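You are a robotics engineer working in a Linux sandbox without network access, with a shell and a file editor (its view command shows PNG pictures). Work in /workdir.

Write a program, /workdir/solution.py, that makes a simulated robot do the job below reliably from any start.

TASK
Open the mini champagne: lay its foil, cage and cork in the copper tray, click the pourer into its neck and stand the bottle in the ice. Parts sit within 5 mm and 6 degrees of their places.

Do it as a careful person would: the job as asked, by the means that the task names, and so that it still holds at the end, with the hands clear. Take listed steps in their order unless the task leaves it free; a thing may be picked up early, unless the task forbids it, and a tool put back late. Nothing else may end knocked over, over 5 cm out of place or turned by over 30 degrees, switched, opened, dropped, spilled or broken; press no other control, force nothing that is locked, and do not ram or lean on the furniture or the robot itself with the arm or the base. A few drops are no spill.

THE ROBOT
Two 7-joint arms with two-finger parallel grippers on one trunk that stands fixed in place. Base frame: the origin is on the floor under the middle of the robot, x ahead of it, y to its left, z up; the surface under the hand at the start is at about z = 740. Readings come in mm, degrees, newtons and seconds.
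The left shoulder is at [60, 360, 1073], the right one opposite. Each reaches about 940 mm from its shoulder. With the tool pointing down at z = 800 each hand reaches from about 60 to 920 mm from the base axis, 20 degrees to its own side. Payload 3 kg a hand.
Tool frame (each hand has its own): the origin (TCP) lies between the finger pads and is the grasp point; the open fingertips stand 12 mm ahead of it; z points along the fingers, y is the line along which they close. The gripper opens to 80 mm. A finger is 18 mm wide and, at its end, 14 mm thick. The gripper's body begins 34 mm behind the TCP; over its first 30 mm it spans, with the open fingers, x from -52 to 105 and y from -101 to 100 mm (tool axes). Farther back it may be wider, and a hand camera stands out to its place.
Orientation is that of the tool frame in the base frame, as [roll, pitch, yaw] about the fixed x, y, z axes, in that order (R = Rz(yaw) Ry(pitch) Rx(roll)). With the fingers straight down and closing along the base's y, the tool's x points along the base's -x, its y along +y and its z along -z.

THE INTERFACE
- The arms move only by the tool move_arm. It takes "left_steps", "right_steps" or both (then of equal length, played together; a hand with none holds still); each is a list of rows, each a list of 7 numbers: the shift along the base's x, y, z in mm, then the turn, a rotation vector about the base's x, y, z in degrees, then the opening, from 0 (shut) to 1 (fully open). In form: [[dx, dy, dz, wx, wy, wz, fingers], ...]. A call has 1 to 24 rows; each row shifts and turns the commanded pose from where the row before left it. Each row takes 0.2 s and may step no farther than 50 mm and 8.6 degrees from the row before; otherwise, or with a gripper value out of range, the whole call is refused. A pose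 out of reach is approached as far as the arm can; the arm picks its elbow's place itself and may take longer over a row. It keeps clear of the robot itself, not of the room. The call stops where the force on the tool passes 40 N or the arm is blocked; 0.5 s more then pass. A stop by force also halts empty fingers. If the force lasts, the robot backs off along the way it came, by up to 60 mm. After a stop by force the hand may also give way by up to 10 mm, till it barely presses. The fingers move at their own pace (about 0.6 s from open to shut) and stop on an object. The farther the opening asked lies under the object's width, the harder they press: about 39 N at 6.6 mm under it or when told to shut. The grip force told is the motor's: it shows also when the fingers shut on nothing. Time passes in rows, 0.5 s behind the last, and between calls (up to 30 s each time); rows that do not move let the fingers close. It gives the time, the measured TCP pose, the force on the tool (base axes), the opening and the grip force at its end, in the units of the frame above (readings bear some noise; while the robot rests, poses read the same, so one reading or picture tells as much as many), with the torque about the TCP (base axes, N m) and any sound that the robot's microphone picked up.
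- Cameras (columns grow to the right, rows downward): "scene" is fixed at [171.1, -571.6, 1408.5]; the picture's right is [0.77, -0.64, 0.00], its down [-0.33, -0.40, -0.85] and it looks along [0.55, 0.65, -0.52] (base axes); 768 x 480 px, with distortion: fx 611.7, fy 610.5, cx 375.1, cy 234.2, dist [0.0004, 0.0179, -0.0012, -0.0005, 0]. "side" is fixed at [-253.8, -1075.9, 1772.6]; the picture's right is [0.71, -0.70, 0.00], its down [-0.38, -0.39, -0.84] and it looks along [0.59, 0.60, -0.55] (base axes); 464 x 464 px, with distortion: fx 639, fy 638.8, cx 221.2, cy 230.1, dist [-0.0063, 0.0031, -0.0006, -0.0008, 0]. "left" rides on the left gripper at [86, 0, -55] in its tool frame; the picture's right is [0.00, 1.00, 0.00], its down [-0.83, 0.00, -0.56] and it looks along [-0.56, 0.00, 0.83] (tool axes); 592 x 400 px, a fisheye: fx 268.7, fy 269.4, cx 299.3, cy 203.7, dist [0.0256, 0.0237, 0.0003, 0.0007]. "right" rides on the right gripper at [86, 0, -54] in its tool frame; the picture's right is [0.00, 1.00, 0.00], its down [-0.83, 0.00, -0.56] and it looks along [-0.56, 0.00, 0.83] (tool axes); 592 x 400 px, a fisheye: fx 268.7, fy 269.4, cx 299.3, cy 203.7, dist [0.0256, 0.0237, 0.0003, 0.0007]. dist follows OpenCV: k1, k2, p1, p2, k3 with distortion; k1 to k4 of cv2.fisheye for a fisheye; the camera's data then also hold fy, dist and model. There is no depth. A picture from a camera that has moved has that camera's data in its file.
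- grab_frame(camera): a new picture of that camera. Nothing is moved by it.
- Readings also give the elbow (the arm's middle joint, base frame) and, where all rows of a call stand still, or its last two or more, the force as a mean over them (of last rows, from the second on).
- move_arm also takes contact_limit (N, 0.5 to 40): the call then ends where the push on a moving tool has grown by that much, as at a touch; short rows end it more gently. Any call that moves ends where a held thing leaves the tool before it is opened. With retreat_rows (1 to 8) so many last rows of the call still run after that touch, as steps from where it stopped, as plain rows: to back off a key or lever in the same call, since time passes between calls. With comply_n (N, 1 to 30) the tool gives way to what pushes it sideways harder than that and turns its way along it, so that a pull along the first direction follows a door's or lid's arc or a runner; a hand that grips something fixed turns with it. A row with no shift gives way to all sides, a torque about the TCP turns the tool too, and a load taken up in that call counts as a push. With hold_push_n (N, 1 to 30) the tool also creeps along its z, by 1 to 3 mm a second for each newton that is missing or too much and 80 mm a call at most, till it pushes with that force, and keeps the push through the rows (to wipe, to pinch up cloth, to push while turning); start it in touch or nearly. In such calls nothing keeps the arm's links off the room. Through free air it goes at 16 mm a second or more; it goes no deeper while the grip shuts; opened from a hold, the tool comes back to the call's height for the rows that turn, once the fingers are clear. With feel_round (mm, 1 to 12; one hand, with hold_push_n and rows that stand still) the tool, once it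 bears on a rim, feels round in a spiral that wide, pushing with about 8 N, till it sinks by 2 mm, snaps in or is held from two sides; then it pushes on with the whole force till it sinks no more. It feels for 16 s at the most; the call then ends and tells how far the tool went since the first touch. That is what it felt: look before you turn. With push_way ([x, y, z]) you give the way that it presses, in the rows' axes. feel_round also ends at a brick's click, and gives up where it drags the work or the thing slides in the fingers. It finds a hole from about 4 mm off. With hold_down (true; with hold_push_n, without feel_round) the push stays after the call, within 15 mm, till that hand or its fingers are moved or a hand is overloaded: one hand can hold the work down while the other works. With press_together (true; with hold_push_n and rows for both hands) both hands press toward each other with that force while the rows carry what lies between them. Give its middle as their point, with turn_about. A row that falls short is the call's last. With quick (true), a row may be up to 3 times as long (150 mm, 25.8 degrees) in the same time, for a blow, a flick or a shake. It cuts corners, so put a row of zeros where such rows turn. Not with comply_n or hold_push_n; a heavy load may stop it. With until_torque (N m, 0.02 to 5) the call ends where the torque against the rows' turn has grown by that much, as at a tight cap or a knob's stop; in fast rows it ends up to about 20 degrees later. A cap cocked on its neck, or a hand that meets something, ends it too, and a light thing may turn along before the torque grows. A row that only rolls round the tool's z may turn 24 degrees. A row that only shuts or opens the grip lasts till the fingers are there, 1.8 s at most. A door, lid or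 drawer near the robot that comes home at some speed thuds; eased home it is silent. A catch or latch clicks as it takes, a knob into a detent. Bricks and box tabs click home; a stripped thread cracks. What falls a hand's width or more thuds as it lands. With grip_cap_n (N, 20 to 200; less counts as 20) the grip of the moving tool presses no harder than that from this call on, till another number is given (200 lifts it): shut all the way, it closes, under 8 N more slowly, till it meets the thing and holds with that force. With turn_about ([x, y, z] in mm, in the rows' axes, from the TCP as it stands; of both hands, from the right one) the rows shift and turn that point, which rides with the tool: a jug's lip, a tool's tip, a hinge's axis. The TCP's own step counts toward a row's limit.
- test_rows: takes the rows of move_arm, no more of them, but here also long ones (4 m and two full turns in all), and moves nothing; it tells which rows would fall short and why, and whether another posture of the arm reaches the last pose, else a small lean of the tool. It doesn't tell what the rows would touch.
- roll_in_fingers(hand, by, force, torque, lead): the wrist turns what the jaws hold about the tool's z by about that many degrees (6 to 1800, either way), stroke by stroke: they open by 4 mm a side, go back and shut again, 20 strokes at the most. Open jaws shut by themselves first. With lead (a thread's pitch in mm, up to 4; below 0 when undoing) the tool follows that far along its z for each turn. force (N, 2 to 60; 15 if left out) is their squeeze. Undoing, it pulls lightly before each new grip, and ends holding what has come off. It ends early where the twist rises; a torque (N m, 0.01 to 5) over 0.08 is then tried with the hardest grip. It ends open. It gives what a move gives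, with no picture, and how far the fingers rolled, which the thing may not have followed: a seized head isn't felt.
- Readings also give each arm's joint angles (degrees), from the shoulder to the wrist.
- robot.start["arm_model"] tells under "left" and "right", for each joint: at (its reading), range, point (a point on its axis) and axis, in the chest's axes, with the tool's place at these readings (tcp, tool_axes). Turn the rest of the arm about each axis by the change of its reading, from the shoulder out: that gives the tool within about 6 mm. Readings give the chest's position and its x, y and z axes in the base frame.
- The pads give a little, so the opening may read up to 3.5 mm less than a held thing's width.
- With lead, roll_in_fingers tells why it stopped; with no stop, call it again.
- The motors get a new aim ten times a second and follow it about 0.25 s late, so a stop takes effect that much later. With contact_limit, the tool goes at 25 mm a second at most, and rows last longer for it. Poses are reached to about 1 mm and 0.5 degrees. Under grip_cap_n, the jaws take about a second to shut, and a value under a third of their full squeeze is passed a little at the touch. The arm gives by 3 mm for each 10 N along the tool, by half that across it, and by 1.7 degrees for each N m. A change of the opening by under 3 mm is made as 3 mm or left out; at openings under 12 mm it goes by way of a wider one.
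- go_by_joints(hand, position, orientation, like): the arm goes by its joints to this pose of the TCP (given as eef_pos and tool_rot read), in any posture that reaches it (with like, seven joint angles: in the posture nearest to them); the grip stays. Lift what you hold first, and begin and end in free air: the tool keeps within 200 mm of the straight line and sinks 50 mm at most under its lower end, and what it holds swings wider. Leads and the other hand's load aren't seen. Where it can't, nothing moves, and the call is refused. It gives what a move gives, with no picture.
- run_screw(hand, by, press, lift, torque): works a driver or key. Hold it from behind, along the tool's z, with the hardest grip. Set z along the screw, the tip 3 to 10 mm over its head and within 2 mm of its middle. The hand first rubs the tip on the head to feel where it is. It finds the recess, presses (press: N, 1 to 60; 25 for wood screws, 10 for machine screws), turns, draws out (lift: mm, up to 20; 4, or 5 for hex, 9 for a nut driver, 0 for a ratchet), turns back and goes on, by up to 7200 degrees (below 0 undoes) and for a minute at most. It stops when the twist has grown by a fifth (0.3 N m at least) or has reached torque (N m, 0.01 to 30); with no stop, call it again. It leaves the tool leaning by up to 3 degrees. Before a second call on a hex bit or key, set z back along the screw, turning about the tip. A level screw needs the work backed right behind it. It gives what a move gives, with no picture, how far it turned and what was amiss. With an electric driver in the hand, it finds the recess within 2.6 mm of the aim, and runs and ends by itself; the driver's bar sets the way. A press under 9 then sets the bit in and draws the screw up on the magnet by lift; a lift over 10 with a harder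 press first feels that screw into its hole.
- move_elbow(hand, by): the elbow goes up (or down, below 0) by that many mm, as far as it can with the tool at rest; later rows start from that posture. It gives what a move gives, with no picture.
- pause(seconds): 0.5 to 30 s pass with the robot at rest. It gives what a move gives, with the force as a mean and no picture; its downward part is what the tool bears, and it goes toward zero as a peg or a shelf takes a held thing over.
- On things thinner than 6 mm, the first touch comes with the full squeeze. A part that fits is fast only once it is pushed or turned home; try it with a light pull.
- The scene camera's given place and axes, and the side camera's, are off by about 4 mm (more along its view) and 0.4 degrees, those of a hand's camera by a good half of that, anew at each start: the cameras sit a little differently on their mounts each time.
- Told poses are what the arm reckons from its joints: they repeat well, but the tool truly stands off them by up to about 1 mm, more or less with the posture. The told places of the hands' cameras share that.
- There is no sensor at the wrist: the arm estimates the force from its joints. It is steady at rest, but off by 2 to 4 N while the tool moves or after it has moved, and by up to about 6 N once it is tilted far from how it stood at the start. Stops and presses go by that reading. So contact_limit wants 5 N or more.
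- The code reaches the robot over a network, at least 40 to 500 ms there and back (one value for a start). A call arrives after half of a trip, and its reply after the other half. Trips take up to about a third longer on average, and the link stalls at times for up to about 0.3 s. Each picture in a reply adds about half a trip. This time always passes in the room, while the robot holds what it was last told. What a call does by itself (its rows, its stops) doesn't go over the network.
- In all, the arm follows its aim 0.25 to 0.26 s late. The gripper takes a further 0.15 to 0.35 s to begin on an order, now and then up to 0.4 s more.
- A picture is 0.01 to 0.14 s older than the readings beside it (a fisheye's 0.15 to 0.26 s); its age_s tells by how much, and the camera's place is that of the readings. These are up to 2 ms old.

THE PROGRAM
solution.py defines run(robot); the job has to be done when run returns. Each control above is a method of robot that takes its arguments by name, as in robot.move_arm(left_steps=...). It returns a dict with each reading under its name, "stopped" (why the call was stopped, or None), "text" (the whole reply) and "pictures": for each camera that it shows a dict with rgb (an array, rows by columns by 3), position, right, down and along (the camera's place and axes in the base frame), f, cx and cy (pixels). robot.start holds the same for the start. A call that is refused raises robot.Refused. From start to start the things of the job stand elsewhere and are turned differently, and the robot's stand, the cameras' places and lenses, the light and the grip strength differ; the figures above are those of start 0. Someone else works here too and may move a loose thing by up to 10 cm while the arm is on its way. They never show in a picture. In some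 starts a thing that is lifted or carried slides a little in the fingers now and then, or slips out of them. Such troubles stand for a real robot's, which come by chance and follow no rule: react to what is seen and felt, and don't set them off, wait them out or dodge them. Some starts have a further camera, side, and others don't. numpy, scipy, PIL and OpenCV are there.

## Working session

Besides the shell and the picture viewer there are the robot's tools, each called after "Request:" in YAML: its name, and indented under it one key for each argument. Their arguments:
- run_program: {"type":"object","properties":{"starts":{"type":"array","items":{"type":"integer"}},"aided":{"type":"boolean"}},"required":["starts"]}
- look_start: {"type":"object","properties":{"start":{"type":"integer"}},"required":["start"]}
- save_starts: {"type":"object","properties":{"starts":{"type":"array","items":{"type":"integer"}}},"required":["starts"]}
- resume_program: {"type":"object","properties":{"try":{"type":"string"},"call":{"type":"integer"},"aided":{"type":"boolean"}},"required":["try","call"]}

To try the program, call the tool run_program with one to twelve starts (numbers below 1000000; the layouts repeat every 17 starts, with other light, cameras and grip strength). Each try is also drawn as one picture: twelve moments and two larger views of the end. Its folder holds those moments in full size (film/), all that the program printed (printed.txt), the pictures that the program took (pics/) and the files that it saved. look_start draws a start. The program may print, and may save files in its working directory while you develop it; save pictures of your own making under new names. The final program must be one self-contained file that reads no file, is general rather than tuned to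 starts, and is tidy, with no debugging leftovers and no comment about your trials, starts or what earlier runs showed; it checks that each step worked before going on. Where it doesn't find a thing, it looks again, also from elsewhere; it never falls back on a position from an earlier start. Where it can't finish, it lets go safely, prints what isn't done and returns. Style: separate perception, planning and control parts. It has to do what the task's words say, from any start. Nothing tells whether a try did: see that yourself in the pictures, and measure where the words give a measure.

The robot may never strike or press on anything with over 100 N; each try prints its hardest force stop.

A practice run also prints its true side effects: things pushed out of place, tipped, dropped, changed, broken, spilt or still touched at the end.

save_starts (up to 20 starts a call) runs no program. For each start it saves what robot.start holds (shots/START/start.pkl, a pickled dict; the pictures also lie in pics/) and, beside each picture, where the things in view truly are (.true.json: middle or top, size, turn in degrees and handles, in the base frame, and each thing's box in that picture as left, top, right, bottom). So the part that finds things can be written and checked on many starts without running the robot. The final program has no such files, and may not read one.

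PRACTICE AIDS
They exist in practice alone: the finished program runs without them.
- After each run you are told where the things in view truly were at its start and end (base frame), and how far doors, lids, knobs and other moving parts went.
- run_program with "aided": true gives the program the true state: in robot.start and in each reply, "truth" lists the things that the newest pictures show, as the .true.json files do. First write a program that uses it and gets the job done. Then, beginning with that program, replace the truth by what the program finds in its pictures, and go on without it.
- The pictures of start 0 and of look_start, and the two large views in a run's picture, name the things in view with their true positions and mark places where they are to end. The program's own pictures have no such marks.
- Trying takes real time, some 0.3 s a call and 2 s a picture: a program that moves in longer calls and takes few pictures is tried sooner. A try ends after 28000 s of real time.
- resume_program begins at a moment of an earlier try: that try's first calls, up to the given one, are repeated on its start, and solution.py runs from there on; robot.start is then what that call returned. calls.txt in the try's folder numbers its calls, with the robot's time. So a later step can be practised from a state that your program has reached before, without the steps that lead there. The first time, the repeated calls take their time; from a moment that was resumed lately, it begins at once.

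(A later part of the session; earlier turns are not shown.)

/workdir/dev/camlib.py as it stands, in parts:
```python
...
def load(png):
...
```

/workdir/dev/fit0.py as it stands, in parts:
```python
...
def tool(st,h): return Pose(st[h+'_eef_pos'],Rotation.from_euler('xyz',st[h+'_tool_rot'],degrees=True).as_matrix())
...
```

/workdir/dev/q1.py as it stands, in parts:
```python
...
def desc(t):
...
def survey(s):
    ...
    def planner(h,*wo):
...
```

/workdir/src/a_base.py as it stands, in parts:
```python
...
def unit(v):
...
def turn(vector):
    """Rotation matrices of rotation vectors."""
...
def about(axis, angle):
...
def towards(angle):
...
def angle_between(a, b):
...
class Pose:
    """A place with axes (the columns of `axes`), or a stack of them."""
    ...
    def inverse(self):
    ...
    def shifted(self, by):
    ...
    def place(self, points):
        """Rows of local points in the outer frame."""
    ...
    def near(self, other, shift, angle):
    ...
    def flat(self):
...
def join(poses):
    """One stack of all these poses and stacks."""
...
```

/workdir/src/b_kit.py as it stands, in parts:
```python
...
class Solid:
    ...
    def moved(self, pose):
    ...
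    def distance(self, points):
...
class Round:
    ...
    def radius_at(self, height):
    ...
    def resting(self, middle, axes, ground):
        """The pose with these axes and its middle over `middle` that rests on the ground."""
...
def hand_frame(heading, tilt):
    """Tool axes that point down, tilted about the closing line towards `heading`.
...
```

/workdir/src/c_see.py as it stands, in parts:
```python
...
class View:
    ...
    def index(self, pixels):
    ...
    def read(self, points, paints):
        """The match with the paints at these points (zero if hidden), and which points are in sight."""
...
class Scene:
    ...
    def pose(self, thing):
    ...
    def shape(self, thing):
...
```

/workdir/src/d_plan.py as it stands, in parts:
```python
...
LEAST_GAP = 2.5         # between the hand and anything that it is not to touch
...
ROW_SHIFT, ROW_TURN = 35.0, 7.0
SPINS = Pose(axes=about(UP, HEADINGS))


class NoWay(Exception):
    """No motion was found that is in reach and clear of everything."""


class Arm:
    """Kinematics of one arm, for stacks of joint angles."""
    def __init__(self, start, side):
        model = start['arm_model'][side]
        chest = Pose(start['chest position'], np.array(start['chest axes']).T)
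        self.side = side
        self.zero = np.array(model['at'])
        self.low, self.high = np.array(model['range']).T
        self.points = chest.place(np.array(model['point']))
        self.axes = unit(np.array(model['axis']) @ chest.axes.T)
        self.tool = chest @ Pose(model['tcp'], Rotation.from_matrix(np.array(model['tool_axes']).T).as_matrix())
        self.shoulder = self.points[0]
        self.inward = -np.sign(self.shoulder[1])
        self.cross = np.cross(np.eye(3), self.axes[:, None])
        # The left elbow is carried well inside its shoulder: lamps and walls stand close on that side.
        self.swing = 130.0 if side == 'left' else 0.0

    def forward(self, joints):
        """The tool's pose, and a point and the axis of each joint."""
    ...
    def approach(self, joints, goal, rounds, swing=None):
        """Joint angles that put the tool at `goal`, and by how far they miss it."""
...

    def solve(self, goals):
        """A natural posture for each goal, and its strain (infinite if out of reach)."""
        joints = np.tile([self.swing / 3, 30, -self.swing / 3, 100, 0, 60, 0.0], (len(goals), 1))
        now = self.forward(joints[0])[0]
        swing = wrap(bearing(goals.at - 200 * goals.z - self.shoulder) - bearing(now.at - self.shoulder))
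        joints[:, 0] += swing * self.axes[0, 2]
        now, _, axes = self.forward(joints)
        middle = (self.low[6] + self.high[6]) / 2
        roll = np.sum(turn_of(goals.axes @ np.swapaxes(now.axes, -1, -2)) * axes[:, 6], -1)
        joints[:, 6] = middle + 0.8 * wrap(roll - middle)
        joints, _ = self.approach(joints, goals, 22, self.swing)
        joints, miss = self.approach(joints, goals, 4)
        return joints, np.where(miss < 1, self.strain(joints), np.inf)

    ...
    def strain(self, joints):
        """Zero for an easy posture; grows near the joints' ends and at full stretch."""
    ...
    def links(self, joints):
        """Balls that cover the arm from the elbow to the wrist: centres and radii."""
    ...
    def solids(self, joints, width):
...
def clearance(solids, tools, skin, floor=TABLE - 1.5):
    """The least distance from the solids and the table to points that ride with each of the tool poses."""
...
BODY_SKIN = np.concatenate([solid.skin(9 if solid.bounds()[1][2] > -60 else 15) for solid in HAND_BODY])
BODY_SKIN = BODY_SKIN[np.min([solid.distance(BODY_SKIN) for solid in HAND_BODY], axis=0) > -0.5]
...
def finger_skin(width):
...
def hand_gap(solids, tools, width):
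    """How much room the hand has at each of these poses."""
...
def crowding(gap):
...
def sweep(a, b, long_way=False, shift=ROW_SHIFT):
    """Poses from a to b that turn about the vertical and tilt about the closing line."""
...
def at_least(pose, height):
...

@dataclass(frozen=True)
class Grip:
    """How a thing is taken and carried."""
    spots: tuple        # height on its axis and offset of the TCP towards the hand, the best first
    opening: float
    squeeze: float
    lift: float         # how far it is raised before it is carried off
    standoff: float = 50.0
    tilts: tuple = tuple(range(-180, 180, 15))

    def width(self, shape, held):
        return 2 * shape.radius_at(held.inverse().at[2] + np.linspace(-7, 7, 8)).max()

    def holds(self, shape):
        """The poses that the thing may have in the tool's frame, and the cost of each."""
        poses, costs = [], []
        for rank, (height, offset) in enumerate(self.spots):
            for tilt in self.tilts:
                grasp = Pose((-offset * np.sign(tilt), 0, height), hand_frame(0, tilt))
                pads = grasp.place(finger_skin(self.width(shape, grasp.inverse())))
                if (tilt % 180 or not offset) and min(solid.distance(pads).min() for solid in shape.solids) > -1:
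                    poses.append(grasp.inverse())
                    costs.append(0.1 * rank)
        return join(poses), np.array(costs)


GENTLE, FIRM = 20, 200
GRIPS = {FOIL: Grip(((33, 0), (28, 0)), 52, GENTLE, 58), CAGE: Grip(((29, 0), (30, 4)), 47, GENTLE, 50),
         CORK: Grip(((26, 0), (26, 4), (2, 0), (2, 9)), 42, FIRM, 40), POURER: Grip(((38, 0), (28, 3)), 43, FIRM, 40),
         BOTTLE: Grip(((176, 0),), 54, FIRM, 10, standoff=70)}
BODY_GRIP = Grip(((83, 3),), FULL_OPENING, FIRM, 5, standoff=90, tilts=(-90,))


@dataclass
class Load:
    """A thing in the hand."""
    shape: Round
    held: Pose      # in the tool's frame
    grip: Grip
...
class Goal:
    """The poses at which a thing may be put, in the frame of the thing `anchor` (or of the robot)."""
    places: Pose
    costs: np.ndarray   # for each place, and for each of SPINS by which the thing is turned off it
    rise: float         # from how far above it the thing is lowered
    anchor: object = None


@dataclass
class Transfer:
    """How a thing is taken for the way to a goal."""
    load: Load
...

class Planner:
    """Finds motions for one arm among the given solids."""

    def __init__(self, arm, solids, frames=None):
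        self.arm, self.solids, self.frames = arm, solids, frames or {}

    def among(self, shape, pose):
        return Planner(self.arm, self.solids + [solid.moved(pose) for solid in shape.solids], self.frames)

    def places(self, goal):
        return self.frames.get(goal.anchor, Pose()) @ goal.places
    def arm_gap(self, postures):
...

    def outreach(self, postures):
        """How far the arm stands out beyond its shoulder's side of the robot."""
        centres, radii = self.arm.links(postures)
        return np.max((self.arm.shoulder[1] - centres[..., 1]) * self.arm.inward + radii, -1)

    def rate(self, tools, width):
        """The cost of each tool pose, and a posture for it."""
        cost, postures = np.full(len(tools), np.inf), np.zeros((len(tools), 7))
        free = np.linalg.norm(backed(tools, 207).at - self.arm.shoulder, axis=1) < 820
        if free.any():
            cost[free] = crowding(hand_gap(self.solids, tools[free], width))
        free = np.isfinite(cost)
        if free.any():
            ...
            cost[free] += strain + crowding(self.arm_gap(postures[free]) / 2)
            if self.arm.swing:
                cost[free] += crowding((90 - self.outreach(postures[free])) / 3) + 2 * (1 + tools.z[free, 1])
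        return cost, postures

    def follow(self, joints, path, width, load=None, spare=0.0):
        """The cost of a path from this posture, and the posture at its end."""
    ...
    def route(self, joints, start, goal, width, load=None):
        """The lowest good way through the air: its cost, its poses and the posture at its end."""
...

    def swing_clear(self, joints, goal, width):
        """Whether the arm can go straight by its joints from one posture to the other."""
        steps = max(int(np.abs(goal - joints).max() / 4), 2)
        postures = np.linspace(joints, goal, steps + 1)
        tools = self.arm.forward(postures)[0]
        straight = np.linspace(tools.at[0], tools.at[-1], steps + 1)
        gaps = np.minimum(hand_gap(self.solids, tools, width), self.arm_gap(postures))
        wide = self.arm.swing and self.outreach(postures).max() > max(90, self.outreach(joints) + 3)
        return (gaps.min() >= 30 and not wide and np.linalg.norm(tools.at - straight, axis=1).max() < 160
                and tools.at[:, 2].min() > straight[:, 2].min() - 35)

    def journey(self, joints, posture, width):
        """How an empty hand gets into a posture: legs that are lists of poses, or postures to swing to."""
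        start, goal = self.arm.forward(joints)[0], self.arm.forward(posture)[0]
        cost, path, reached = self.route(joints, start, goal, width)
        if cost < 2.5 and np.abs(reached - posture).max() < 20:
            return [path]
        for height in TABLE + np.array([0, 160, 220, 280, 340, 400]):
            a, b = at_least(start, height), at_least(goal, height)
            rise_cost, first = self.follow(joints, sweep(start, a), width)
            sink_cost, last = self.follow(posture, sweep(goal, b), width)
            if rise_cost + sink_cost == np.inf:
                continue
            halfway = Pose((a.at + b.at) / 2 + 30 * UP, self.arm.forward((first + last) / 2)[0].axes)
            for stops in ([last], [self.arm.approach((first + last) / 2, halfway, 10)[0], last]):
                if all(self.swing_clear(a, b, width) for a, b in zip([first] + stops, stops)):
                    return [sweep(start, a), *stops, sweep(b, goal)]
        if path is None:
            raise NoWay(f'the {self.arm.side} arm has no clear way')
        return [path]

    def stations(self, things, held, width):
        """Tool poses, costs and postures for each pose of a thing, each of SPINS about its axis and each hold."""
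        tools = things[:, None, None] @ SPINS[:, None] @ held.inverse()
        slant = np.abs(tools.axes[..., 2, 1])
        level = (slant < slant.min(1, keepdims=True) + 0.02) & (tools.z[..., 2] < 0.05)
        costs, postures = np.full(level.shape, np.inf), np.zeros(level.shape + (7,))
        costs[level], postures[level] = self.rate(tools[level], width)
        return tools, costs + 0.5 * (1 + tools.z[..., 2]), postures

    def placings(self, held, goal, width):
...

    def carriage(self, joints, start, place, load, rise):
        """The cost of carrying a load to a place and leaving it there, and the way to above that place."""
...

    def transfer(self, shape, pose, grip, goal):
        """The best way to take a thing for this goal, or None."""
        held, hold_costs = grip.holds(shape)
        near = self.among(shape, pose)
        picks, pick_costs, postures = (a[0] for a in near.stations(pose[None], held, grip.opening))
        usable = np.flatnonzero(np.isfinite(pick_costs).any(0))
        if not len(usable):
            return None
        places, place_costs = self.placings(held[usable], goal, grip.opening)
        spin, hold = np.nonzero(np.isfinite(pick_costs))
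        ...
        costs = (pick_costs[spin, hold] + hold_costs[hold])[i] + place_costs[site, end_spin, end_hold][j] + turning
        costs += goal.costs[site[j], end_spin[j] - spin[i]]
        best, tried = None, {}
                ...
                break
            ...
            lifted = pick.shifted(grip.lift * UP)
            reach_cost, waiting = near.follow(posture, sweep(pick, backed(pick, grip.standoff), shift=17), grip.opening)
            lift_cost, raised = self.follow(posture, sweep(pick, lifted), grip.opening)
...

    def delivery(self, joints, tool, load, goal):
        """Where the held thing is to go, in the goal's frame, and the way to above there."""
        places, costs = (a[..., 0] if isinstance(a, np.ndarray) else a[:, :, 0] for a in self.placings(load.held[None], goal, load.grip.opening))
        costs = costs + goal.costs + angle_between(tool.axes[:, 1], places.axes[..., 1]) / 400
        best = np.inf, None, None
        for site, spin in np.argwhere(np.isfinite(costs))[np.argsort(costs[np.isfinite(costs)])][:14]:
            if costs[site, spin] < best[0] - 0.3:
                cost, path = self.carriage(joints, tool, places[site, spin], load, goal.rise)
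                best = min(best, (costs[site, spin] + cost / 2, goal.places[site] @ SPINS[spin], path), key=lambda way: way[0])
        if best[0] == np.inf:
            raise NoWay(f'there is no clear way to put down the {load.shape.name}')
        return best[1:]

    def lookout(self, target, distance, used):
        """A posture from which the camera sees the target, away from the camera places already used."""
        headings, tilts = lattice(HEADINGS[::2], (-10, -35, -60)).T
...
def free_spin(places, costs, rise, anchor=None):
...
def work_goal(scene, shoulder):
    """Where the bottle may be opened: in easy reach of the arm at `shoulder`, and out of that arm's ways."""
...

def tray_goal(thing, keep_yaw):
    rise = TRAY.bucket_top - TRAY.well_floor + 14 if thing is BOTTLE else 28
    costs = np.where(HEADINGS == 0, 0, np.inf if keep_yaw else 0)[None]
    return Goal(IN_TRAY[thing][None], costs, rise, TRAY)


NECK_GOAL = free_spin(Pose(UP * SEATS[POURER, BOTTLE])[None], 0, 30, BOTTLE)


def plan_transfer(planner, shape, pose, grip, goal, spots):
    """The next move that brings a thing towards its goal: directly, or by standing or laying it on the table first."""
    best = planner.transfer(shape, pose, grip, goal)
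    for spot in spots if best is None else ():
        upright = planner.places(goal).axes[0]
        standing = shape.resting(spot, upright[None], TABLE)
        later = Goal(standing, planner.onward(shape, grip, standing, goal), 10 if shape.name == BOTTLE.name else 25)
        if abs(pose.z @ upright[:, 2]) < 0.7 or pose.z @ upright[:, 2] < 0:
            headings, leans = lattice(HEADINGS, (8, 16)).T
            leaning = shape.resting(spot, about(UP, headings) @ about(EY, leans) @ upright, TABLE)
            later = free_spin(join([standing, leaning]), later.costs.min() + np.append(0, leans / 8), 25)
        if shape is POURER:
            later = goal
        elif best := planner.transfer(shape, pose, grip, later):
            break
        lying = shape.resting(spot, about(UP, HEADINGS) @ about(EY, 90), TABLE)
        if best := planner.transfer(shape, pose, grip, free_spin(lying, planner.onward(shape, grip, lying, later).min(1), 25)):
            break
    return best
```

```bash
cd /workdir; python - <<'EOF'
p='src/d_plan.py'; s=open(p).read()
a=s.index("@dataclass(frozen=True)\nclass Grip:"); b=s.index("@dataclass\nclass Load:")
s=s[:a]+'''@dataclass(frozen=True)
class Grip:
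    """How a thing is taken and carried."""
    spots: tuple        # height on its axis and offset of the TCP towards the hand, the best first
    opening: float
    squeeze: float
    lift: float         # how far it is raised before it is carried off
    standoff: float = 50.0
    tilts: tuple = (-7.5, 7.5, -22.5, 22.5, *range(-180, 180, 15))

    @cache
    def holds(self, shape):
        """The poses that the thing may have in the tool's frame, and the cost of each."""
        poses, costs = [], []
        for rank, (height, offset) in enumerate(self.spots):
            for tilt in self.tilts:
                grasp = Pose((-offset * np.sign(tilt), 0, height), hand_frame(0, tilt))[None]
                pads = finger_skin(width_across(shape, height))
                gap = clearance(shape.solids, grasp, BODY_SKIN, -np.inf)[0]
                fits = min(solid.distance(grasp.place(pads)).min() for solid in shape.solids) > -1
                if fits and gap > LEAST_GAP and (20 < abs(tilt) < 160 or not offset):
                    poses.append(grasp.inverse())
                    costs.append(0.1 * rank + crowding(2 * gap) / 4)
        return join(poses), np.array(costs)


def width_across(shape, height):
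    return 2 * shape.radius_at(height + np.linspace(-7, 7, 8)).max()


GENTLE, FIRM = 20, 200
GRIPS = {FOIL: Grip(((35, 0), (28, 0)), 54, GENTLE, 58), CAGE: Grip(((29, 0), (30, 4)), 47, GENTLE, 50),
         CORK: Grip(((26, 0), (26, 4), (2, 0), (2, 9)), 42, FIRM, 40), POURER: Grip(((38, 0), (28, 3)), 43, FIRM, 40),
         BOTTLE: Grip(((176, 0),), 54, FIRM, 10, standoff=70)}
BODY_GRIP = Grip(((83, 3),), FULL_OPENING, FIRM, 5, standoff=75, tilts=(-90,))


'''+s[b:]
s=s.replace('''    anchor: object = None


@dataclass
class Transfer''','''    anchor: object = None
    leans: tuple = ()   # ways in which it may be let go leaning: angles across and along the closing line


@dataclass
class Transfer''')
s=s.replace("@dataclass\nclass Goal:","@dataclass(eq=False)\nclass Goal:")
s=s.replace('''    def among(self, shape, pose):
        return Planner(self.arm, self.solids + [solid.moved(pose) for solid in shape.solids], self.frames)

''','')
s=s.replace('''        self.arm, self.solids, self.frames = arm, solids, frames or {}
''','''        self.arm, self.solids, self.frames = arm, solids, frames or {}
        self.placings = cache(self.placings)
''') if False else s
s=s.replace('''        """How far the arm stands out beyond its shoulder's side of the robot."""
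        centres, radii = self.arm.links(postures)
        return np.max((self.arm.shoulder[1] - centres[..., 1]) * self.arm.inward + radii, -1)
''','''        """How far the arm stands out beyond the room that it has on its own side of the robot."""
        centres, radii = self.arm.links(postures)
        return np.max((self.arm.shoulder[1] - centres[..., 1]) * self.arm.inward + radii, -1) - self.arm.side_room
''')
s=s.replace('''            if self.arm.swing:
                cost[free] += crowding((90 - self.outreach(postures[free])) / 3) + 2 * (1 + tools.z[free, 1])
''','''            cost[free] += crowding(-self.outreach(postures[free]) / 5)
''')
s=s.replace('''        if self.arm.swing:
            gap = min(gap, (max(90, self.outreach(joints) + 10) - self.outreach(postures).max()) / 3 + spare)
''','''        gap = min(gap, (max(0, self.outreach(joints) + 10) - self.outreach(postures).max()) / 3 + spare)
''')
s=s.replace("wide = self.arm.swing and self.outreach(postures).max() > max(90, self.outreach(joints) + 3)","wide = self.outreach(postures).max() > max(0, self.outreach(joints) + 3)")
s=s.replace("""        self.swing = 130.0 if side == 'left' else 0.0
""","""        self.swing, self.side_room = (130.0, 115.0) if side == 'left' else (0.0, 420.0)
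""")
a=s.index("    def stations(self, things, held, width):"); b=s.index("    def carriage(")
s=s[:a]+'''    def stations(self, tools, width):
        """Costs and postures for tool poses by thing, by spin about the thing's axis and by hold.

        Where the thing lies on its side, only the spins with a level closing line count.
        """
        slant = np.abs(tools.axes[..., 2, 1])
        level = (slant < slant.min(1, keepdims=True) + 0.02) & (tools.z[..., 2] < 0.05)
        costs, postures = np.full(level.shape, np.inf), np.zeros(level.shape + (7,))
        costs[level], postures[level] = self.rate(tools[level], width)
        costs += 0.5 * (1 + tools.z[..., 2])
        if self.arm.side == 'left':     # it comes from its own side and leaves the middle to the right arm
            costs += 3 * (1 - tools.z @ towards(-55))
        return costs, postures

    def pickings(self, things, held, width):
        tools = things[:, None, None] @ SPINS[:, None] @ held.inverse()
        return tools, *self.stations(tools, width)

    def placings(self, shape, held, goal, width):
        """Tool poses and costs at a goal, by place and lean, by spin and by hold; and the place of each."""
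        places = self.places(goal)[:, None, None]
        level = places @ SPINS[:, None] @ held.inverse()
        variants = [level] + [leant(level, shape, places, lean) for lean in goal.leans]
        tools = Pose(np.concatenate([v.at for v in variants]), np.concatenate([v.axes for v in variants]))
        leaning = np.repeat([0] + [0.2 + np.hypot(*lean) / 14 for lean in goal.leans], len(places))
        foot = (CAMERA.inverse() @ held).at - goal.rise * (tools.axes @ CAMERA.axes)[..., 2, :]
        unseen = angle_between(unit(foot), UP) > 42
        costs = self.stations(tools, width)[0] + leaning[:, None, None] + 1.5 * unseen
        return tools, costs, np.tile(np.arange(len(places)), len(variants))

    def onward(self, shape, grip, things, goal):
        """For each pose of a thing and each of SPINS: the cost of bringing it from there to the goal."""
        held, hold_costs = grip.holds(shape)
        picking = self.pickings(things, held, grip.opening)[1]
        usable, count = np.isfinite(picking).any((0, 1)), len(HEADINGS)
        if not usable.any():
            return np.full((len(things), count), np.inf)
        _, placing, sites = self.placings(shape, held[usable], goal, grip.opening)
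        after = np.array([np.min(placing + np.roll(goal.costs[sites], spin, 1)[..., None], (0, 1)) for spin in range(count)])
        picking = (picking + hold_costs)[..., usable]
        return np.array([np.min(np.roll(picking, -spin, 1) + after, (1, 2)) for spin in range(count)]).T

'''+s[b:]
s=s.replace('''        near = self.among(shape, pose)
        picks, pick_costs, postures = (a[0] for a in near.stations(pose[None], held, grip.opening))
''','''        picks, pick_costs, postures = (a[0] for a in self.pickings(pose[None], held, grip.opening))
''')
s=s.replace("places, place_costs = self.placings(held[usable], goal, grip.opening)","places, place_costs, sites = self.placings(shape, held[usable], goal, grip.opening)")
s=s.replace("costs += goal.costs[site[j], end_spin[j] - spin[i]]","costs += goal.costs[sites[site[j]], end_spin[j] - spin[i]]")
s=s.replace("reach_cost, waiting = near.follow(","reach_cost, waiting = self.follow(")
a=s.index("    def delivery("); b=s.index("    def lookout(")
s=s[:a]+'''    def delivery(self, joints, tool, load, goal):
        """Where the held thing is to be let go, in the goal's frame, and the way to above there."""
        places, costs, sites = self.placings(load.shape, load.held[None], goal, load.grip.opening)
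        places, costs = places.flat(), (costs[..., 0] + goal.costs[sites]).ravel()
        costs += angle_between(tool.axes[:, 1], places.axes[:, :, 1]) / 400
        best = np.inf, None, None
        for k in np.argsort(costs)[:min(np.isfinite(costs).sum(), 14)]:
            if costs[k] < best[0] - 0.3:
                cost, path = self.carriage(joints, tool, places[k], load, goal.rise)
                best = min(best, (costs[k] + cost / 2, places[k] @ load.held, path), key=lambda way: way[0])
        if best[0] == np.inf:
            raise NoWay(f'there is no clear way to put down the {load.shape.name}')
        return self.frames.get(goal.anchor, Pose()).inverse() @ best[1], best[2]

'''+s[b:]
s=s.replace('''class Planner:
''','''def leant(tools, shape, places, lean):
    """Tool poses that tip a standing thing over the edge of its lower end."""
    along = unit(tools.axes[..., 1] * (1, 1, 0))
    way = unit(lean[0] * np.cross(along, UP) + lean[1] * along)
    end = 0 if places.flat().z[0, 2] > 0 else -1
    pivot = places.at + places.z * shape.heights[end] + shape.radii[end] * way
    return Pose(pivot, about(UP, 0) @ turn(np.cross(UP, way) * np.hypot(*lean))) @ tools.shifted(-pivot)


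class Planner:
''').replace("about(UP, 0) @ turn(np.cross(UP, way)","turn(np.cross(UP, way)")
a=s.index("def tray_goal(")
s=s[:a]+'''def tray_goal(thing, keep_yaw):
    costs = np.where(HEADINGS == 0, 0, np.inf if keep_yaw else 0)[None]
    if thing is BOTTLE:
        return Goal(IN_TRAY[thing][None], costs, TRAY.bucket_top - TRAY.well_floor + 14, TRAY)
    return Goal(IN_TRAY[thing][None], costs, 28, TRAY, tuple((0, lean) for lean in (-6, 6, -12, 12, -18, 18)))


NECK_GOAL = free_spin(Pose(UP * SEATS[POURER, BOTTLE])[None], 0, 30, BOTTLE)


def plan_transfer(planner, shape, pose, grip, goal, spots):
    """The next move that brings a thing towards its goal: directly, or by standing or laying it on the table first."""
    best = planner.transfer(shape, pose, grip, replace(goal, leans=()))
    if goal.leans and (best is None or best.cost > 1.5):
        best = planner.transfer(shape, pose, grip, goal) or best
    if best:
        return replace(best, goal=goal)
    upright = planner.places(goal).axes[0]
    for spot in spots:
        standing = shape.resting(spot, upright[None], TABLE)
        stand = Goal(standing, planner.onward(shape, grip, standing, goal), 10 if shape.name == BOTTLE.name else 25)
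        if pose.z @ upright[:, 2] < 0.7:
            stand.leans = tuple((lean, 0) for lean in (-8, 8, -16, 16))
        if best := shape is not POURER and planner.transfer(shape, pose, grip, stand):
            return best
        lying = about(UP, HEADINGS) @ about(EY, 90)
        settled = shape.resting(spot, about(UP, HEADINGS) @ about(EY, 76 if shape is CORK else 90), TABLE)
        later = planner.onward(shape, grip, settled, goal if shape is POURER else stand).min(1)
        if best := planner.transfer(shape, pose, grip, free_spin(shape.resting(spot, lying, TABLE), later, 25)):
            return best
'''
open(p,'w').write(s)
EOF
cd dev; time python q1.py 2
```

```text
  bottle err [ 0.11 -1.53] 1.0
START 2 2.3s
  NOWAY the left arm has no clear way
real	0m3.805s
user	0m4.197s
sys	0m0.395s
```

```bash
cd /workdir/dev; cat > q3.py <<'EOF'
from q1 import *
st,sc=survey(int(sys.argv[1])); A=Arm(st,'left'); R=Arm(st,'right'); q=np.array(st['left_joint angles']); qr=np.array(st['right_joint angles'])
P=Planner(A,sc.solids(BOTTLE)+R.solids(qr,80),sc.poses)
T=P.transfer(sc.shape(BOTTLE),sc.pose(BOTTLE),BODY_GRIP,work_goal(sc,R.shoulder))
print(desc(T.pick),T.posture,T.cost,q, P.outreach(q),P.outreach(T.posture))
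P=Planner(A,sc.solids()+R.solids(qr,80),sc.poses)
s0,g=A.forward(q)[0],A.forward(T.posture)[0]
print(P.route(q,s0,g,80)[0])
for height in TABLE + np.array([0, 160, 220, 280, 340, 400]):
    a, b = at_least(s0, height), at_least(g, height)
    c,last=P.follow(T.posture,sweep(g,b),80)
    if last is None: print(height,'unreach'); continue
    ps=np.linspace(q,last,15); tl=A.forward(ps)[0]
    print(height,c,last.round(),'gap',np.minimum(hand_gap(P.solids,tl,80),P.arm_gap(ps)).min().round(),'out',P.outreach(ps).max().round(),'dev',np.linalg.norm(tl.at-np.linspace(tl.at[0],tl.at[-1],15),axis=1).max().round(),'sink',(tl.at[:,2].min()-min(tl.at[0,2],tl.at[-1,2])).round())
EOF
python q3.py 2
```

```text
  bottle err [ 0.11 -1.53] 1.0
at [602. 145. 823.] head 128 tilt -90 [ 46.37  45.84 -39.31 143.23 147.54 106.94  21.69] 2.3208252137140852 [  0.1  -6.2   3.1 109.7   0.3  76.6   3. ] -1.5955930385985084 -27.113873245130208
inf
740.0 0.0 [ 46.  46. -39. 143. 148. 107.  22.] gap -11.0 out -1.0 dev 168.0 sink 0.0
900.0 0.3393882316976759 [ 54.  31. -49. 149. 141.  98.  24.] gap 2.0 out -0.0 dev 152.0 sink 0.0
960.0 0.31413861774441404 [ 61.  17. -58. 151. 134.  87.  24.] gap 26.0 out 1.0 dev 129.0 sink 0.0
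1020.0 inf [ 68.  -2. -65. 151. 126.  70.  23.] gap 35.0 out 13.0 dev 90.0 sink 0.0
1080.0 inf [ 66. -20. -60. 149. 120.  52.  23.] gap 35.0 out 93.0 dev 77.0 sink 0.0
1140.0 inf [ 62. -29. -53. 147. 117.  40.  28.] gap 35.0 out 125.0 dev 87.0 sink 0.0
```

```bash
cd /workdir; python - <<'EOF'
p='src/d_plan.py'; s=open(p).read()
old=s[s.index("            rise_cost, first = self.follow(joints, sweep(start, a), width)"):s.index("            halfway = Pose(")]
new='''            rise_cost, first = self.follow(joints, sweep(start, a), width)
            last = self.arm.near(posture, b)
            sink_cost, reached = self.follow(last, [b] + sweep(b, goal), width)
            if rise_cost + sink_cost == np.inf or np.abs(reached - posture).max() > 30:
                continue
'''
s=s.replace(old,new)
s=s.replace("[self.arm.approach((first + last) / 2, halfway, 10)[0], last]","[self.arm.near((first + last) / 2, halfway), last]")
s=s.replace('''    def solve(self, goals):''','''    def near(self, joints, goal):
        """The posture for a goal that is nearest to the given one, with the elbow in its usual place."""
        return self.approach(self.approach(joints, goal, 22, self.swing)[0], goal, 4)[0]

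    def solve(self, goals):''')
s=s.replace('''        joints, _ = self.approach(joints, goals, 22, self.swing)
        joints, miss = self.approach(joints, goals, 4)
''','''        joints, miss = self.approach(self.near(joints, goals), goals, 1)
''')
open(p,'w').write(s)
EOF
cd dev; time python q1.py 2
```

```text
  bottle err [ 0.11 -1.53] 1.0
START 2 2.1s
  NOWAY the left arm has no clear way
real	0m3.583s
user	0m4.075s
sys	0m0.312s
```

```bash
cd /workdir/dev; sed -i 's/    c,last=P.follow(T.posture,sweep(g,b),80)/    last=A.near(T.posture,b); c,rr=P.follow(last,[b]+sweep(b,g),80); print(rr, P.outreach(last), A.links(last)[0][:,1].round())/' q3.py; python q3.py 2
```

```text
  bottle err [ 0.11 -1.53] 1.0
at [602. 145. 823.] head 128 tilt -90 [ 46.37  45.84 -39.31 143.23 147.54 106.94  21.69] 2.3208252137140954 [  0.1  -6.2   3.1 109.7   0.3  76.6   3. ] -1.5955930385985084 -27.113873245129525
inf
[ 40.62  42.93 -35.05 142.75 143.8  104.36  18.43] -23.385252215034598 [276. 172. 248. 236. 269. 334. 367. 392. 351. 374.]
740.0 0.47037234831277314 [ 41.  43. -35. 143. 144. 104.  18.] gap -6.0 out -1.0 dev 156.0 sink 0.0
[ 47.59  46.54 -40.17 143.33 148.42 107.49  22.45] -30.18223480123504 [275. 170. 250. 235. 266. 329. 361. 385. 345. 374.]
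900.0 0.41923178417793616 [ 55.  32. -50. 149. 141.  99.  24.] gap 2.0 out -0.0 dev 155.0 sink 0.0
[ 53.51  50.38 -44.12 143.86 153.23 110.14  26.61] -36.980713820213964 [275. 170. 253. 233. 264. 324. 355. 378. 340. 374.]
960.0 0.4734291006588787 [ 74.  26. -69. 152. 139.  94.  30.] gap 9.0 out 0.0 dev 156.0 sink -8.0
[ 54.11  50.82 -44.5  143.91 153.78 110.41  27.08] -44.859910957884836 [277. 172. 256. 233. 262. 319. 348. 370. 335. 374.]
1020.0 0.4865219404590987 [ 97.  25. -93. 153. 137.  88.  37.] gap 25.0 out 1.0 dev 163.0 sink -44.0
[-128.2   -49.17  136.97  143.72  151.74  109.38   25.32] -49.236367280656395 [281. 175. 259. 234. 261. 313. 340. 361. 330. 374.]
1080.0 0.44593789512179993 [-63. -26.  66. 153. 133.  83.  44.] gap 35.0 out -2.0 dev 122.0 sink 0.0
[-48.07  48.57  42.22 137.26 112.44  61.06  -8.82] -49.23636728065662 [285. 178. 263. 236. 261. 308. 333. 353. 325. 374.]
1140.0 inf [-50. -30.  51. 151. 130.  78.  51.] gap 35.0 out -2.0 dev 108.0 sink 0.0
```

```bash
cd /workdir; python - <<'EOF'
p='src/d_plan.py'; s=open(p).read()
s=s.replace("""        # The left elbow is carried well inside its shoulder: lamps and walls stand close on that side.
        self.swing, self.side_room = (130.0, 115.0) if side == 'left' else (0.0, 420.0)
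""","""        self.swing = ELBOW_SWING[side]
""")
s=s.replace('''SPINS = Pose(axes=about(UP, HEADINGS))
''','''SPINS = Pose(axes=about(UP, HEADINGS))

# No camera watches the room beside the robot, so the arms stay out of it. There is least room on
# the left, where the elbow is therefore carried inside its shoulder.
SIDES = [box((140, 400, 1300), (1500, 1500, 2500)), box((200, 425, 0), (420, 1500, 1300)),
         box((-900, 525, 0), (1500, 1500, 2500)), box((-900, -1500, 0), (1500, -780, 2500))]
ELBOW_SWING = {'left': 130.0, 'right': 0.0}
''')
a=s.index("    def outreach(self, postures):"); b=s.index("    def rate(self")
s=s[:a]+'''    def outreach(self, postures):
        """How deep the arm reaches into the room at the robot's sides."""
        centres, radii = self.arm.links(postures)
        return np.max([radii - side.distance(centres) for side in SIDES], axis=(0, -1))

'''+s[b:]
s=s.replace("cost[free] += crowding(-self.outreach(postures[free]) / 5)","cost[free] += crowding(LEAST_GAP - self.outreach(postures[free]) / 4)")
s=s.replace('''        gap = min(gap, (max(0, self.outreach(joints) + 10) - self.outreach(postures).max()) / 3 + spare)
        return cost + crowding(gap - spare), postures[-1]
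''','''        if self.outreach(postures).max() > max(self.outreach(joints), 0):
            return np.inf, None
        return cost + crowding(gap - spare), postures[-1]
''')
a=s.index("    def swing_clear("); b=s.index("    def stations(")
s=s[:a]+'''    def swing_clear(self, joints, goal, width):
        """Whether the arm can go straight by its joints from one posture to the other."""
        postures = np.linspace(joints, goal, 3 + int(np.abs(goal - joints).max() / 4))
        tools = self.arm.forward(postures)[0]
        straight = np.linspace(tools.at[0], tools.at[-1], len(postures))
        return (np.linalg.norm(tools.at - straight, axis=1).max() < 170 and tools.at[:, 2].min() > straight[:, 2].min() - 35
                and self.outreach(postures).max() < max(self.outreach(joints) + 1, 0)
                and self.arm_gap(postures).min() > 30 and hand_gap(self.solids, tools, width).min() > 30)

    def swings(self, first, last, width):
        """Postures by which the arm can swing from one posture to the other, or None."""
        if self.swing_clear(first, last, width):
            return [last]
        chance = np.random.default_rng(0)
        stops = first + chance.uniform(-0.1, 1.1, (400, 1)) * (last - first) + chance.normal(0, (8, 15, 8, 15, 20, 15, 15), (400, 7))
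        stops += chance.normal(0, 35, (400, 1)) * (1, 0, -1, 0, 0, 0, 0)
        stops = stops[np.isfinite(self.arm.strain(stops)) & (self.outreach(stops) < max(self.outreach(first), 0))]
        stops = stops[np.argsort(np.linalg.norm(stops - first, axis=1) + np.linalg.norm(stops - last, axis=1))]
        early, late = [], []
        for stop in stops:
            leaves, arrives = self.swing_clear(first, stop, width), self.swing_clear(stop, last, width)
            if leaves and arrives:
                return [stop, last]
            for a, b in [(stop, b) for b in late[:8] if leaves] + [(a, stop) for a in early[:8] if arrives]:
                if self.swing_clear(a, b, width):
                    return [a, b, last]
            early += [stop] * int(leaves)
            late += [stop] * int(arrives)

    def journey(self, joints, posture, width):
        """How an empty hand gets into a posture: legs that are lists of poses, or postures to swing to."""
        start, goal = self.arm.forward(joints)[0], self.arm.forward(posture)[0]
        cost, path, reached = self.route(joints, start, goal, width)
        if cost < 2.5 and np.abs(reached - posture).max() < 20:
            return [path]
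        for height in TABLE + np.array([220, 280, 160, 340, 0]):
            a, b = at_least(start, height), at_least(goal, height)
            rise_cost, first = self.follow(joints, sweep(start, a), width)
            last = self.arm.near(posture, b)
            sink_cost, reached = self.follow(last, [b] + sweep(b, goal), width)
            if rise_cost + sink_cost < np.inf and np.abs(reached - posture).max() < 30:
                if hand_gap(self.solids, join([a, b]), width).min() > 30 and (stops := self.swings(first, last, width)):
                    return [sweep(start, a), *stops, sweep(b, goal)]
        if path is None:
            raise NoWay(f'the {self.arm.side} arm has no clear way')
        return [path]

'''+s[b:]
open(p,'w').write(s)
EOF
cd dev; time python q1.py 2
```

```text
  bottle err [ 0.11 -1.53] 1.0
START 2 2.1s
  NOWAY the left arm has no clear way
real	0m7.762s
user	0m8.292s
sys	0m0.289s
```

```bash
cd /workdir/dev; python q3.py 2 | cut -c1-200; cat >> q3.py <<'EOF'
print('start gaps',P.arm_gap(q),hand_gap(P.solids,s0[None],80),A.low,A.high)
b=at_least(g,1020); last=A.near(T.posture,b); print(last,P.arm_gap(last),hand_gap(P.solids,b[None],80),P.outreach(last))
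chance = np.random.default_rng(0); first=q
stops = first + chance.uniform(-0.1, 1.1, (400, 1)) * (last - first) + chance.normal(0, (8, 15, 8, 15, 20, 15, 15), (400, 7))
stops += chance.normal(0, 35, (400, 1)) * (1, 0, -1, 0, 0, 0, 0)
ok=np.isfinite(A.strain(stops)); print(ok.sum(), (P.outreach(stops)<0).sum())
print(sum(P.swing_clear(first,s,80) for s in stops[ok]),sum(P.swing_clear(s,last,80) for s in stops[ok]))
EOF
python q3.py 2 | tail -4
```

```text
  bottle err [ 0.11 -1.53] 1.0
at [604. 146. 823.] head 98 tilt -90 [ 32.1   55.69 -40.89 118.45 113.91 117.1   23.53] 1.876590959136473 [  0.1  -6.2   3.1 109.7   0.3  76.6   3. ] 30.84646418350667 -35.57259308445839
inf
[ 28.26  53.25 -36.97 118.15 110.72 113.89  22.36] -35.26581336348909 [316. 214. 264. 287. 325. 363. 395. 430. 421. 433.]
740.0 0.0 [ 28.  53. -37. 118. 111. 114.  22.] gap -0.0 out 75.0 dev 92.0 sink 0.0
[ 30.17  54.41 -38.92 118.29 112.25 115.46  22.91] -29.012845106890026 [311. 210. 262. 285. 323. 361. 394. 428. 420. 433.]
900.0 0.0 [ 34.  43. -44. 124. 109. 113.  28.] gap 12.0 out 74.0 dev 99.0 sink 0.0
[ 32.84  56.21 -41.65 118.51 114.57 117.74  23.79] -32.70700854574807 [307. 206. 259. 282. 321. 359. 392. 427. 419. 433.]
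960.0 0.0 [ 42.  37. -53. 127. 108. 113.  33.] gap 26.0 out 75.0 dev 106.0 sink -0.0
[ 35.94  58.58 -44.78 118.82 117.57 120.52  25.04] -29.80170200048852 [303. 201. 256. 279. 318. 356. 389. 425. 418. 433.]
1020.0 0.0 [ 51.  32. -63. 129. 107. 113.  39.] gap 35.0 out 73.0 dev 113.0 sink -17.0
[ 38.5   60.79 -47.34 119.12 120.35 122.93  26.29] -3.7757430083410455 [298. 198. 253. 275. 315. 353. 387. 424. 417. 433.]
1080.0 0.0011020270262368623 [ 62.  29. -76. 130. 107. 113.  45.] gap 35.0 out 74.0 dev 122.0 sink -52.0
[ 39.76  61.97 -48.58 119.28 121.84 124.15  26.99] 28.942243196277786 [294. 194. 250. 271. 312. 349. 384. 422. 416. 433.]
1140.0 0.005881636110486482 [ 73.  27. -89. 129. 107. 113.  52.] gap 35.0 out 74.0 dev 132.0 sink -95.0
start gaps 370.84297545005103 [35.] [-164.  -99. -164.    6. -164.  -33. -209.] [164.  99. 164. 174. 164. 179. 119.]
[ 51.1   31.81 -63.31 129.12 107.05 112.95  38.66] 227.16815186273845 [35.] -29.80170200048852
396 64
25 231
```

```bash
cd /workdir/dev; cat >> q3.py <<'EOF'
for s_ in stops[ok]:
    if P.swing_clear(first,s_,80): print(s_.round(),P.outreach(s_).round(),P.swing_clear(s_,last,80))
print(P.swings(q,last,80))
EOF
python q3.py 2 | tail -27
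```

```text
25 231
[-30. -47.  25. 105.  20.  75.  21.] -119.0 False
[-37. -19.  32.  98. -13.  95.   1.] -24.0 False
[-33. -30.  35. 125.  30.  97.  16.] -68.0 False
[  1. -19.  25.  93. -26.  62.  27.] -31.0 False
[ -2. -24.  16. 106.  10.  74.   5.] -46.0 False
[  5. -23.  14. 108.  -5.  96.  -7.] -41.0 False
[-43. -15.  60. 122.  22.  83.  24.] -24.0 False
[ 10. -26.   3. 133. -14.  90.  -6.] -7.0 False
[-50. -34.  64. 105. -52.  92.  28.] -129.0 False
[ -5. -33.   9. 125.  35.  85.  19.] -16.0 False
[ 18.  -8. -13.  94.  20. 104.  10.] 28.0 False
[-60. -18.  64. 101. -30.  75. -17.] -27.0 False
[-63. -18.  55.  94. -22.  73.  11.] -23.0 False
[ 13. -16.  -4. 104.  80.  96.  24.] 21.0 False
[ -5. -26.  12.  98.   3.  66.  10.] -27.0 False
[ -4.  -8.  18. 101.  15.  78.   8.] 27.0 False
[-31. -10.  35. 103. -24.  92.   4.] 14.0 False
[-12. -15.  16. 107.  -6.  77.  32.] -9.0 False
[-25.  -8.  30. 103.  -0.  47.   5.] 25.0 False
[  5. -14.  14. 126.  49. 114.  11.] -2.0 False
[-35. -17.  35. 105.  -7.  95.  14.] -26.0 False
[ -7. -21.  17. 104. -19.  58.   3.] -38.0 False
[ 16. -13.  -5. 113.  12.  74.   2.] 13.0 False
[-26.  -8.  33. 143.  26.  80.  19.] 23.0 False
[-12. -34.  19. 122.  43.  74.  23.] -54.0 False
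None
```

```bash
cd /workdir/dev; python - <<'EOF'
from lib import *
for s in list(range(17))+[18,24,30,31,35,41]:
    st=start(s); print(s,st['left_eef_pos'],st['left_elbow'],st['left_joint angles'],st['right_eef_pos'])
EOF
for r in 010_start1 011_start1 012_start7 013_start14; do echo == $r; grep -n -i -A2 "blocked\|stop=st" ../runs/$r/printed.txt | cut -c1-260 | head -12; done
```

```text
0 [583.6, 294.8, 1178.8] [106.0, 353.1, 1396.0] [4.3, -6.4, 2.7, 110.0, 0.3, 76.3, 6.7] [553.1, -212.5, 1104.4]
1 [542.8, 253.4, 1208.0] [72.0, 351.1, 1399.0] [6.7, -12.2, 5.2, 112.0, 1.1, 80.2, 11.6] [537.1, -203.7, 1197.6]
2 [587.7, 329.9, 1179.3] [107.9, 356.0, 1396.2] [0.1, -6.2, 3.1, 109.7, 0.3, 76.6, 3.0] [578.4, -252.7, 1166.5]
3 [540.6, 240.1, 1138.2] [75.9, 349.0, 1398.9] [7.4, -11.5, 6.2, 121.4, 1.3, 70.0, 13.0] [595.7, -209.4, 1125.0]
4 [446.1, 286.0, 1146.3] [-27.1, 359.0, 1387.9] [4.4, -30.0, 5.4, 137.0, 2.8, 73.0, 8.3] [501.9, -154.5, 1132.8]
5 [542.2, 234.7, 1100.6] [86.0, 347.0, 1398.0] [8.1, -9.8, 6.1, 125.2, 1.3, 64.4, 13.8] [554.0, -299.5, 1127.6]
6 [508.7, 187.7, 1129.6] [60.0, 347.9, 1398.8] [12.0, -14.0, 8.3, 125.2, 2.2, 68.6, 19.3] [562.7, -220.5, 1163.3]
7 [493.3, 150.4, 1129.5] [61.0, 349.0, 1399.0] [18.1, -13.7, 7.1, 125.0, 1.8, 68.6, 24.4] [459.0, -296.8, 1146.5]
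8 [492.3, 189.9, 1142.0] [43.0, 351.1, 1399.2] [11.8, -17.1, 8.7, 126.4, 2.7, 70.6, 19.4] [530.4, -280.5, 1100.1]
9 [482.8, 262.3, 1175.5] [10.8, 354.1, 1396.1] [4.7, -23.0, 7.1, 126.9, 2.8, 75.9, 10.6] [611.3, -181.5, 1110.3]
10 [488.6, 246.3, 1154.0] [21.9, 354.0, 1396.9] [6.6, -21.1, 7.2, 128.4, 2.7, 72.5, 12.5] [543.6, -269.3, 1175.7]
11 [479.8, 239.3, 1174.3] [13.0, 354.9, 1396.1] [7.3, -22.6, 7.4, 126.7, 3.0, 75.7, 13.4] [517.4, -204.8, 1135.6]
12 [608.3, 217.4, 1114.9] [148.1, 338.2, 1387.0] [8.3, 1.6, 6.3, 110.1, -0.2, 68.4, 14.7] [502.4, -321.0, 1208.1]
13 [630.6, 214.0, 1136.1] [166.8, 335.1, 1380.0] [9.2, 5.1, 5.4, 102.5, -0.6, 72.5, 14.7] [456.5, -242.7, 1104.8]
14 [525.4, 153.2, 1157.0] [86.2, 344.0, 1397.9] [18.8, -9.4, 4.8, 116.5, 0.8, 72.9, 23.3] [539.6, -253.8, 1162.7]
15 [549.2, 243.2, 1130.0] [85.2, 348.1, 1398.0] [7.2, -9.9, 5.8, 121.0, 1.1, 68.8, 12.5] [626.8, -202.9, 1166.9]
16 [511.6, 189.0, 1128.5] [63.0, 347.0, 1399.0] [12.0, -13.5, 8.1, 124.8, 2.0, 68.5, 19.1] [601.1, -298.8, 1198.8]
18 [490.6, 175.6, 1126.8] [49.0, 349.0, 1399.0] [12.9, -16.0, 9.4, 127.5, 2.7, 68.5, 21.0] [505.9, -244.4, 1171.2]
24 [450.5, 180.4, 1103.8] [16.1, 361.9, 1397.0] [16.6, -22.1, 7.3, 136.7, 3.1, 65.3, 22.2] [486.7, -278.4, 1160.8]
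30 [552.6, 194.4, 1194.3] [94.9, 343.0, 1397.1] [11.1, -7.8, 7.0, 109.3, 1.0, 78.5, 17.8] [567.2, -215.4, 1162.2]
31 [495.5, 231.2, 1116.4] [37.0, 350.1, 1399.0] [6.9, -18.2, 8.8, 131.2, 2.9, 66.9, 14.2] [516.9, -294.6, 1156.2]
35 [532.3, 811.0, 1214.0] [274.0, 424.8, 1311.0] [4.0, 37.3, -74.6, 70.6, 36.0, 96.4, -62.2] [502.7, -187.6, 1101.7]
41 [503.9, 183.1, 1173.6] [52.9, 348.0, 1399.0] [11.6, -15.2, 9.1, 119.9, 2.3, 75.2, 19.7] [484.3, -269.9, 1116.8]
== 010_start1
7:t=5.9 stop=stopped in row 2 (left hand): the arm was blocked (forearm on something outside); the commanded pose is now the measured one
8-   l p=[518.6, 154.5, 1119.9] r=[-153.5, -32.3, -160.5] F=[2.1, 0.4, 2.5] M=[0.04, -0.14, -0.14] w=80.1 g=0.1 q=[7.5, -3.5, 2.5, 118.7, 39.3, 81.8, 25.4]
9:t=7.0 stop=stopped in row 1 (left hand): the arm was blocked (forearm on something outside); the commanded pose is now the measured one
10-   r p=[559.7, -150.9, 1050.1] r=[179.9, 0.0, 179.8] F=[0.1, -0.1, -1.0] M=[-0.04, 0.11, -0.05] w=31.7 g=0.1 q=[13.1, 0.4, 9.7, 121.3, 0.0, 58.3, 23.0]
11-[13.1, 0.4, 9.7, 121.3, 0.0, 58.3, 23.0]
12:t=8.1 stop=stopped in row 2 (left hand): the arm was blocked (forearm on something outside); the commanded pose is now the measured one
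13-   l p=[518.1, 149.4, 1122.9] r=[-152.6, -33.8, -159.7] F=[1.6, 0.9, 3.8] M=[0.2, -0.07, -0.13] w=80.1 g=0.0 q=[7.5, -3.5, 2.5, 118.7, 40.9, 82.1, 26.4]
14-[13.1, 0.5, 9.7, 121.1, -0.1, 58.4, 23.1]
15:t=10.7 stop=stopped in row 2 (left hand): the arm was blocked (forearm on something outside); the commanded pose is now the measured one
16-   l p=[516.8, 147.5, 1125.6] r=[-152.7, -34.4, -159.5] F=[1.1, 2.1, 3.6] M=[0.07, -0.26, -0.01] w=80.1 g=0.0 q=[7.6, -3.5, 2.5, 118.5, 41.2, 82.6, 27.1]
17-[13.1, 0.5, 9.7, 121.2, -0.1, 58.3, 23.1]
--
== 011_start1
== 012_start7
2:[173.0, 317.9, 1377.0] [-2.5, 7.9, 34.2, 150.2, -12.0, 23.6, 12.4] stopped (left hand): the arm was blocked (forearm on something outside); the commanded pose is now the measured one
3:[172.9, 318.9, 1376.9] [-2.6, 8.0, 34.4, 150.2, -12.5, 23.6, 12.8] stopped (left hand): the arm was blocked; the commanded pose is now the measured one
4:t=13.5 stop=stopped in row 3 (left hand): the arm was blocked (forearm on something outside); the commanded pose is now the measured one
5-   r p=[658.3, -224.4, 1304.5] r=[179.0, 74.7, -79.2] F=[-3.7, -1.7, 4.4] M=[-0.61, -0.02, -0.25] w=80.0 g=0.0 q=[-1.1, 16.3, -7.8, 82.2, 73.2, 107.4, -103.8]
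== 013_start14
4:t=8.6 stop=stopped in row 5 (left hand): the arm was blocked (forearm on something outside); the commanded pose is now the measured one
5-   l p=[494.8, 124.9, 1130.5] r=[179.3, 0.6, 179.5] F=[0.9, 0.4, 0.8] M=[0.03, 0.05, 0.14] w=80.1 g=0.1 q=[83.2, -18.4, -49.3, 122.3, -15.7, 70.6, 40.2]
6-C [ 83.2 -18.4 -49.3 122.3 -15.7  70.6  40.2] pred err [ 4.7 11.2 -7.1 -5.9  4.3 -4.9 -5.3] [116.1, 415.9, 1390.0] [  93.9  471.8 1378.1]
--
14:t=23.8 stop=stopped in row 4 (left hand): the arm was blocked (forearm on something outside); the commanded pose is now the measured one
15-   l p=[510.0, 177.6, 1095.9] r=[179.6, 0.4, 177.7] F=[0.6, 0.4, 0.9] M=[-0.17, 0.05, 0.09] w=80.1 g=0.1 q=[59.3, -14.5, -34.7, 128.0, -9.7, 64.1, 27.4]
16-C [ 59.3 -14.5 -34.7 128.   -9.7  64.1  27.4] pred err [ 2.6  3.7 -0.8 -2.5  1.3 -1.1 -1.4] [92.8, 395.9, 1396.1] [  80.2  413.1 1394.7]
```

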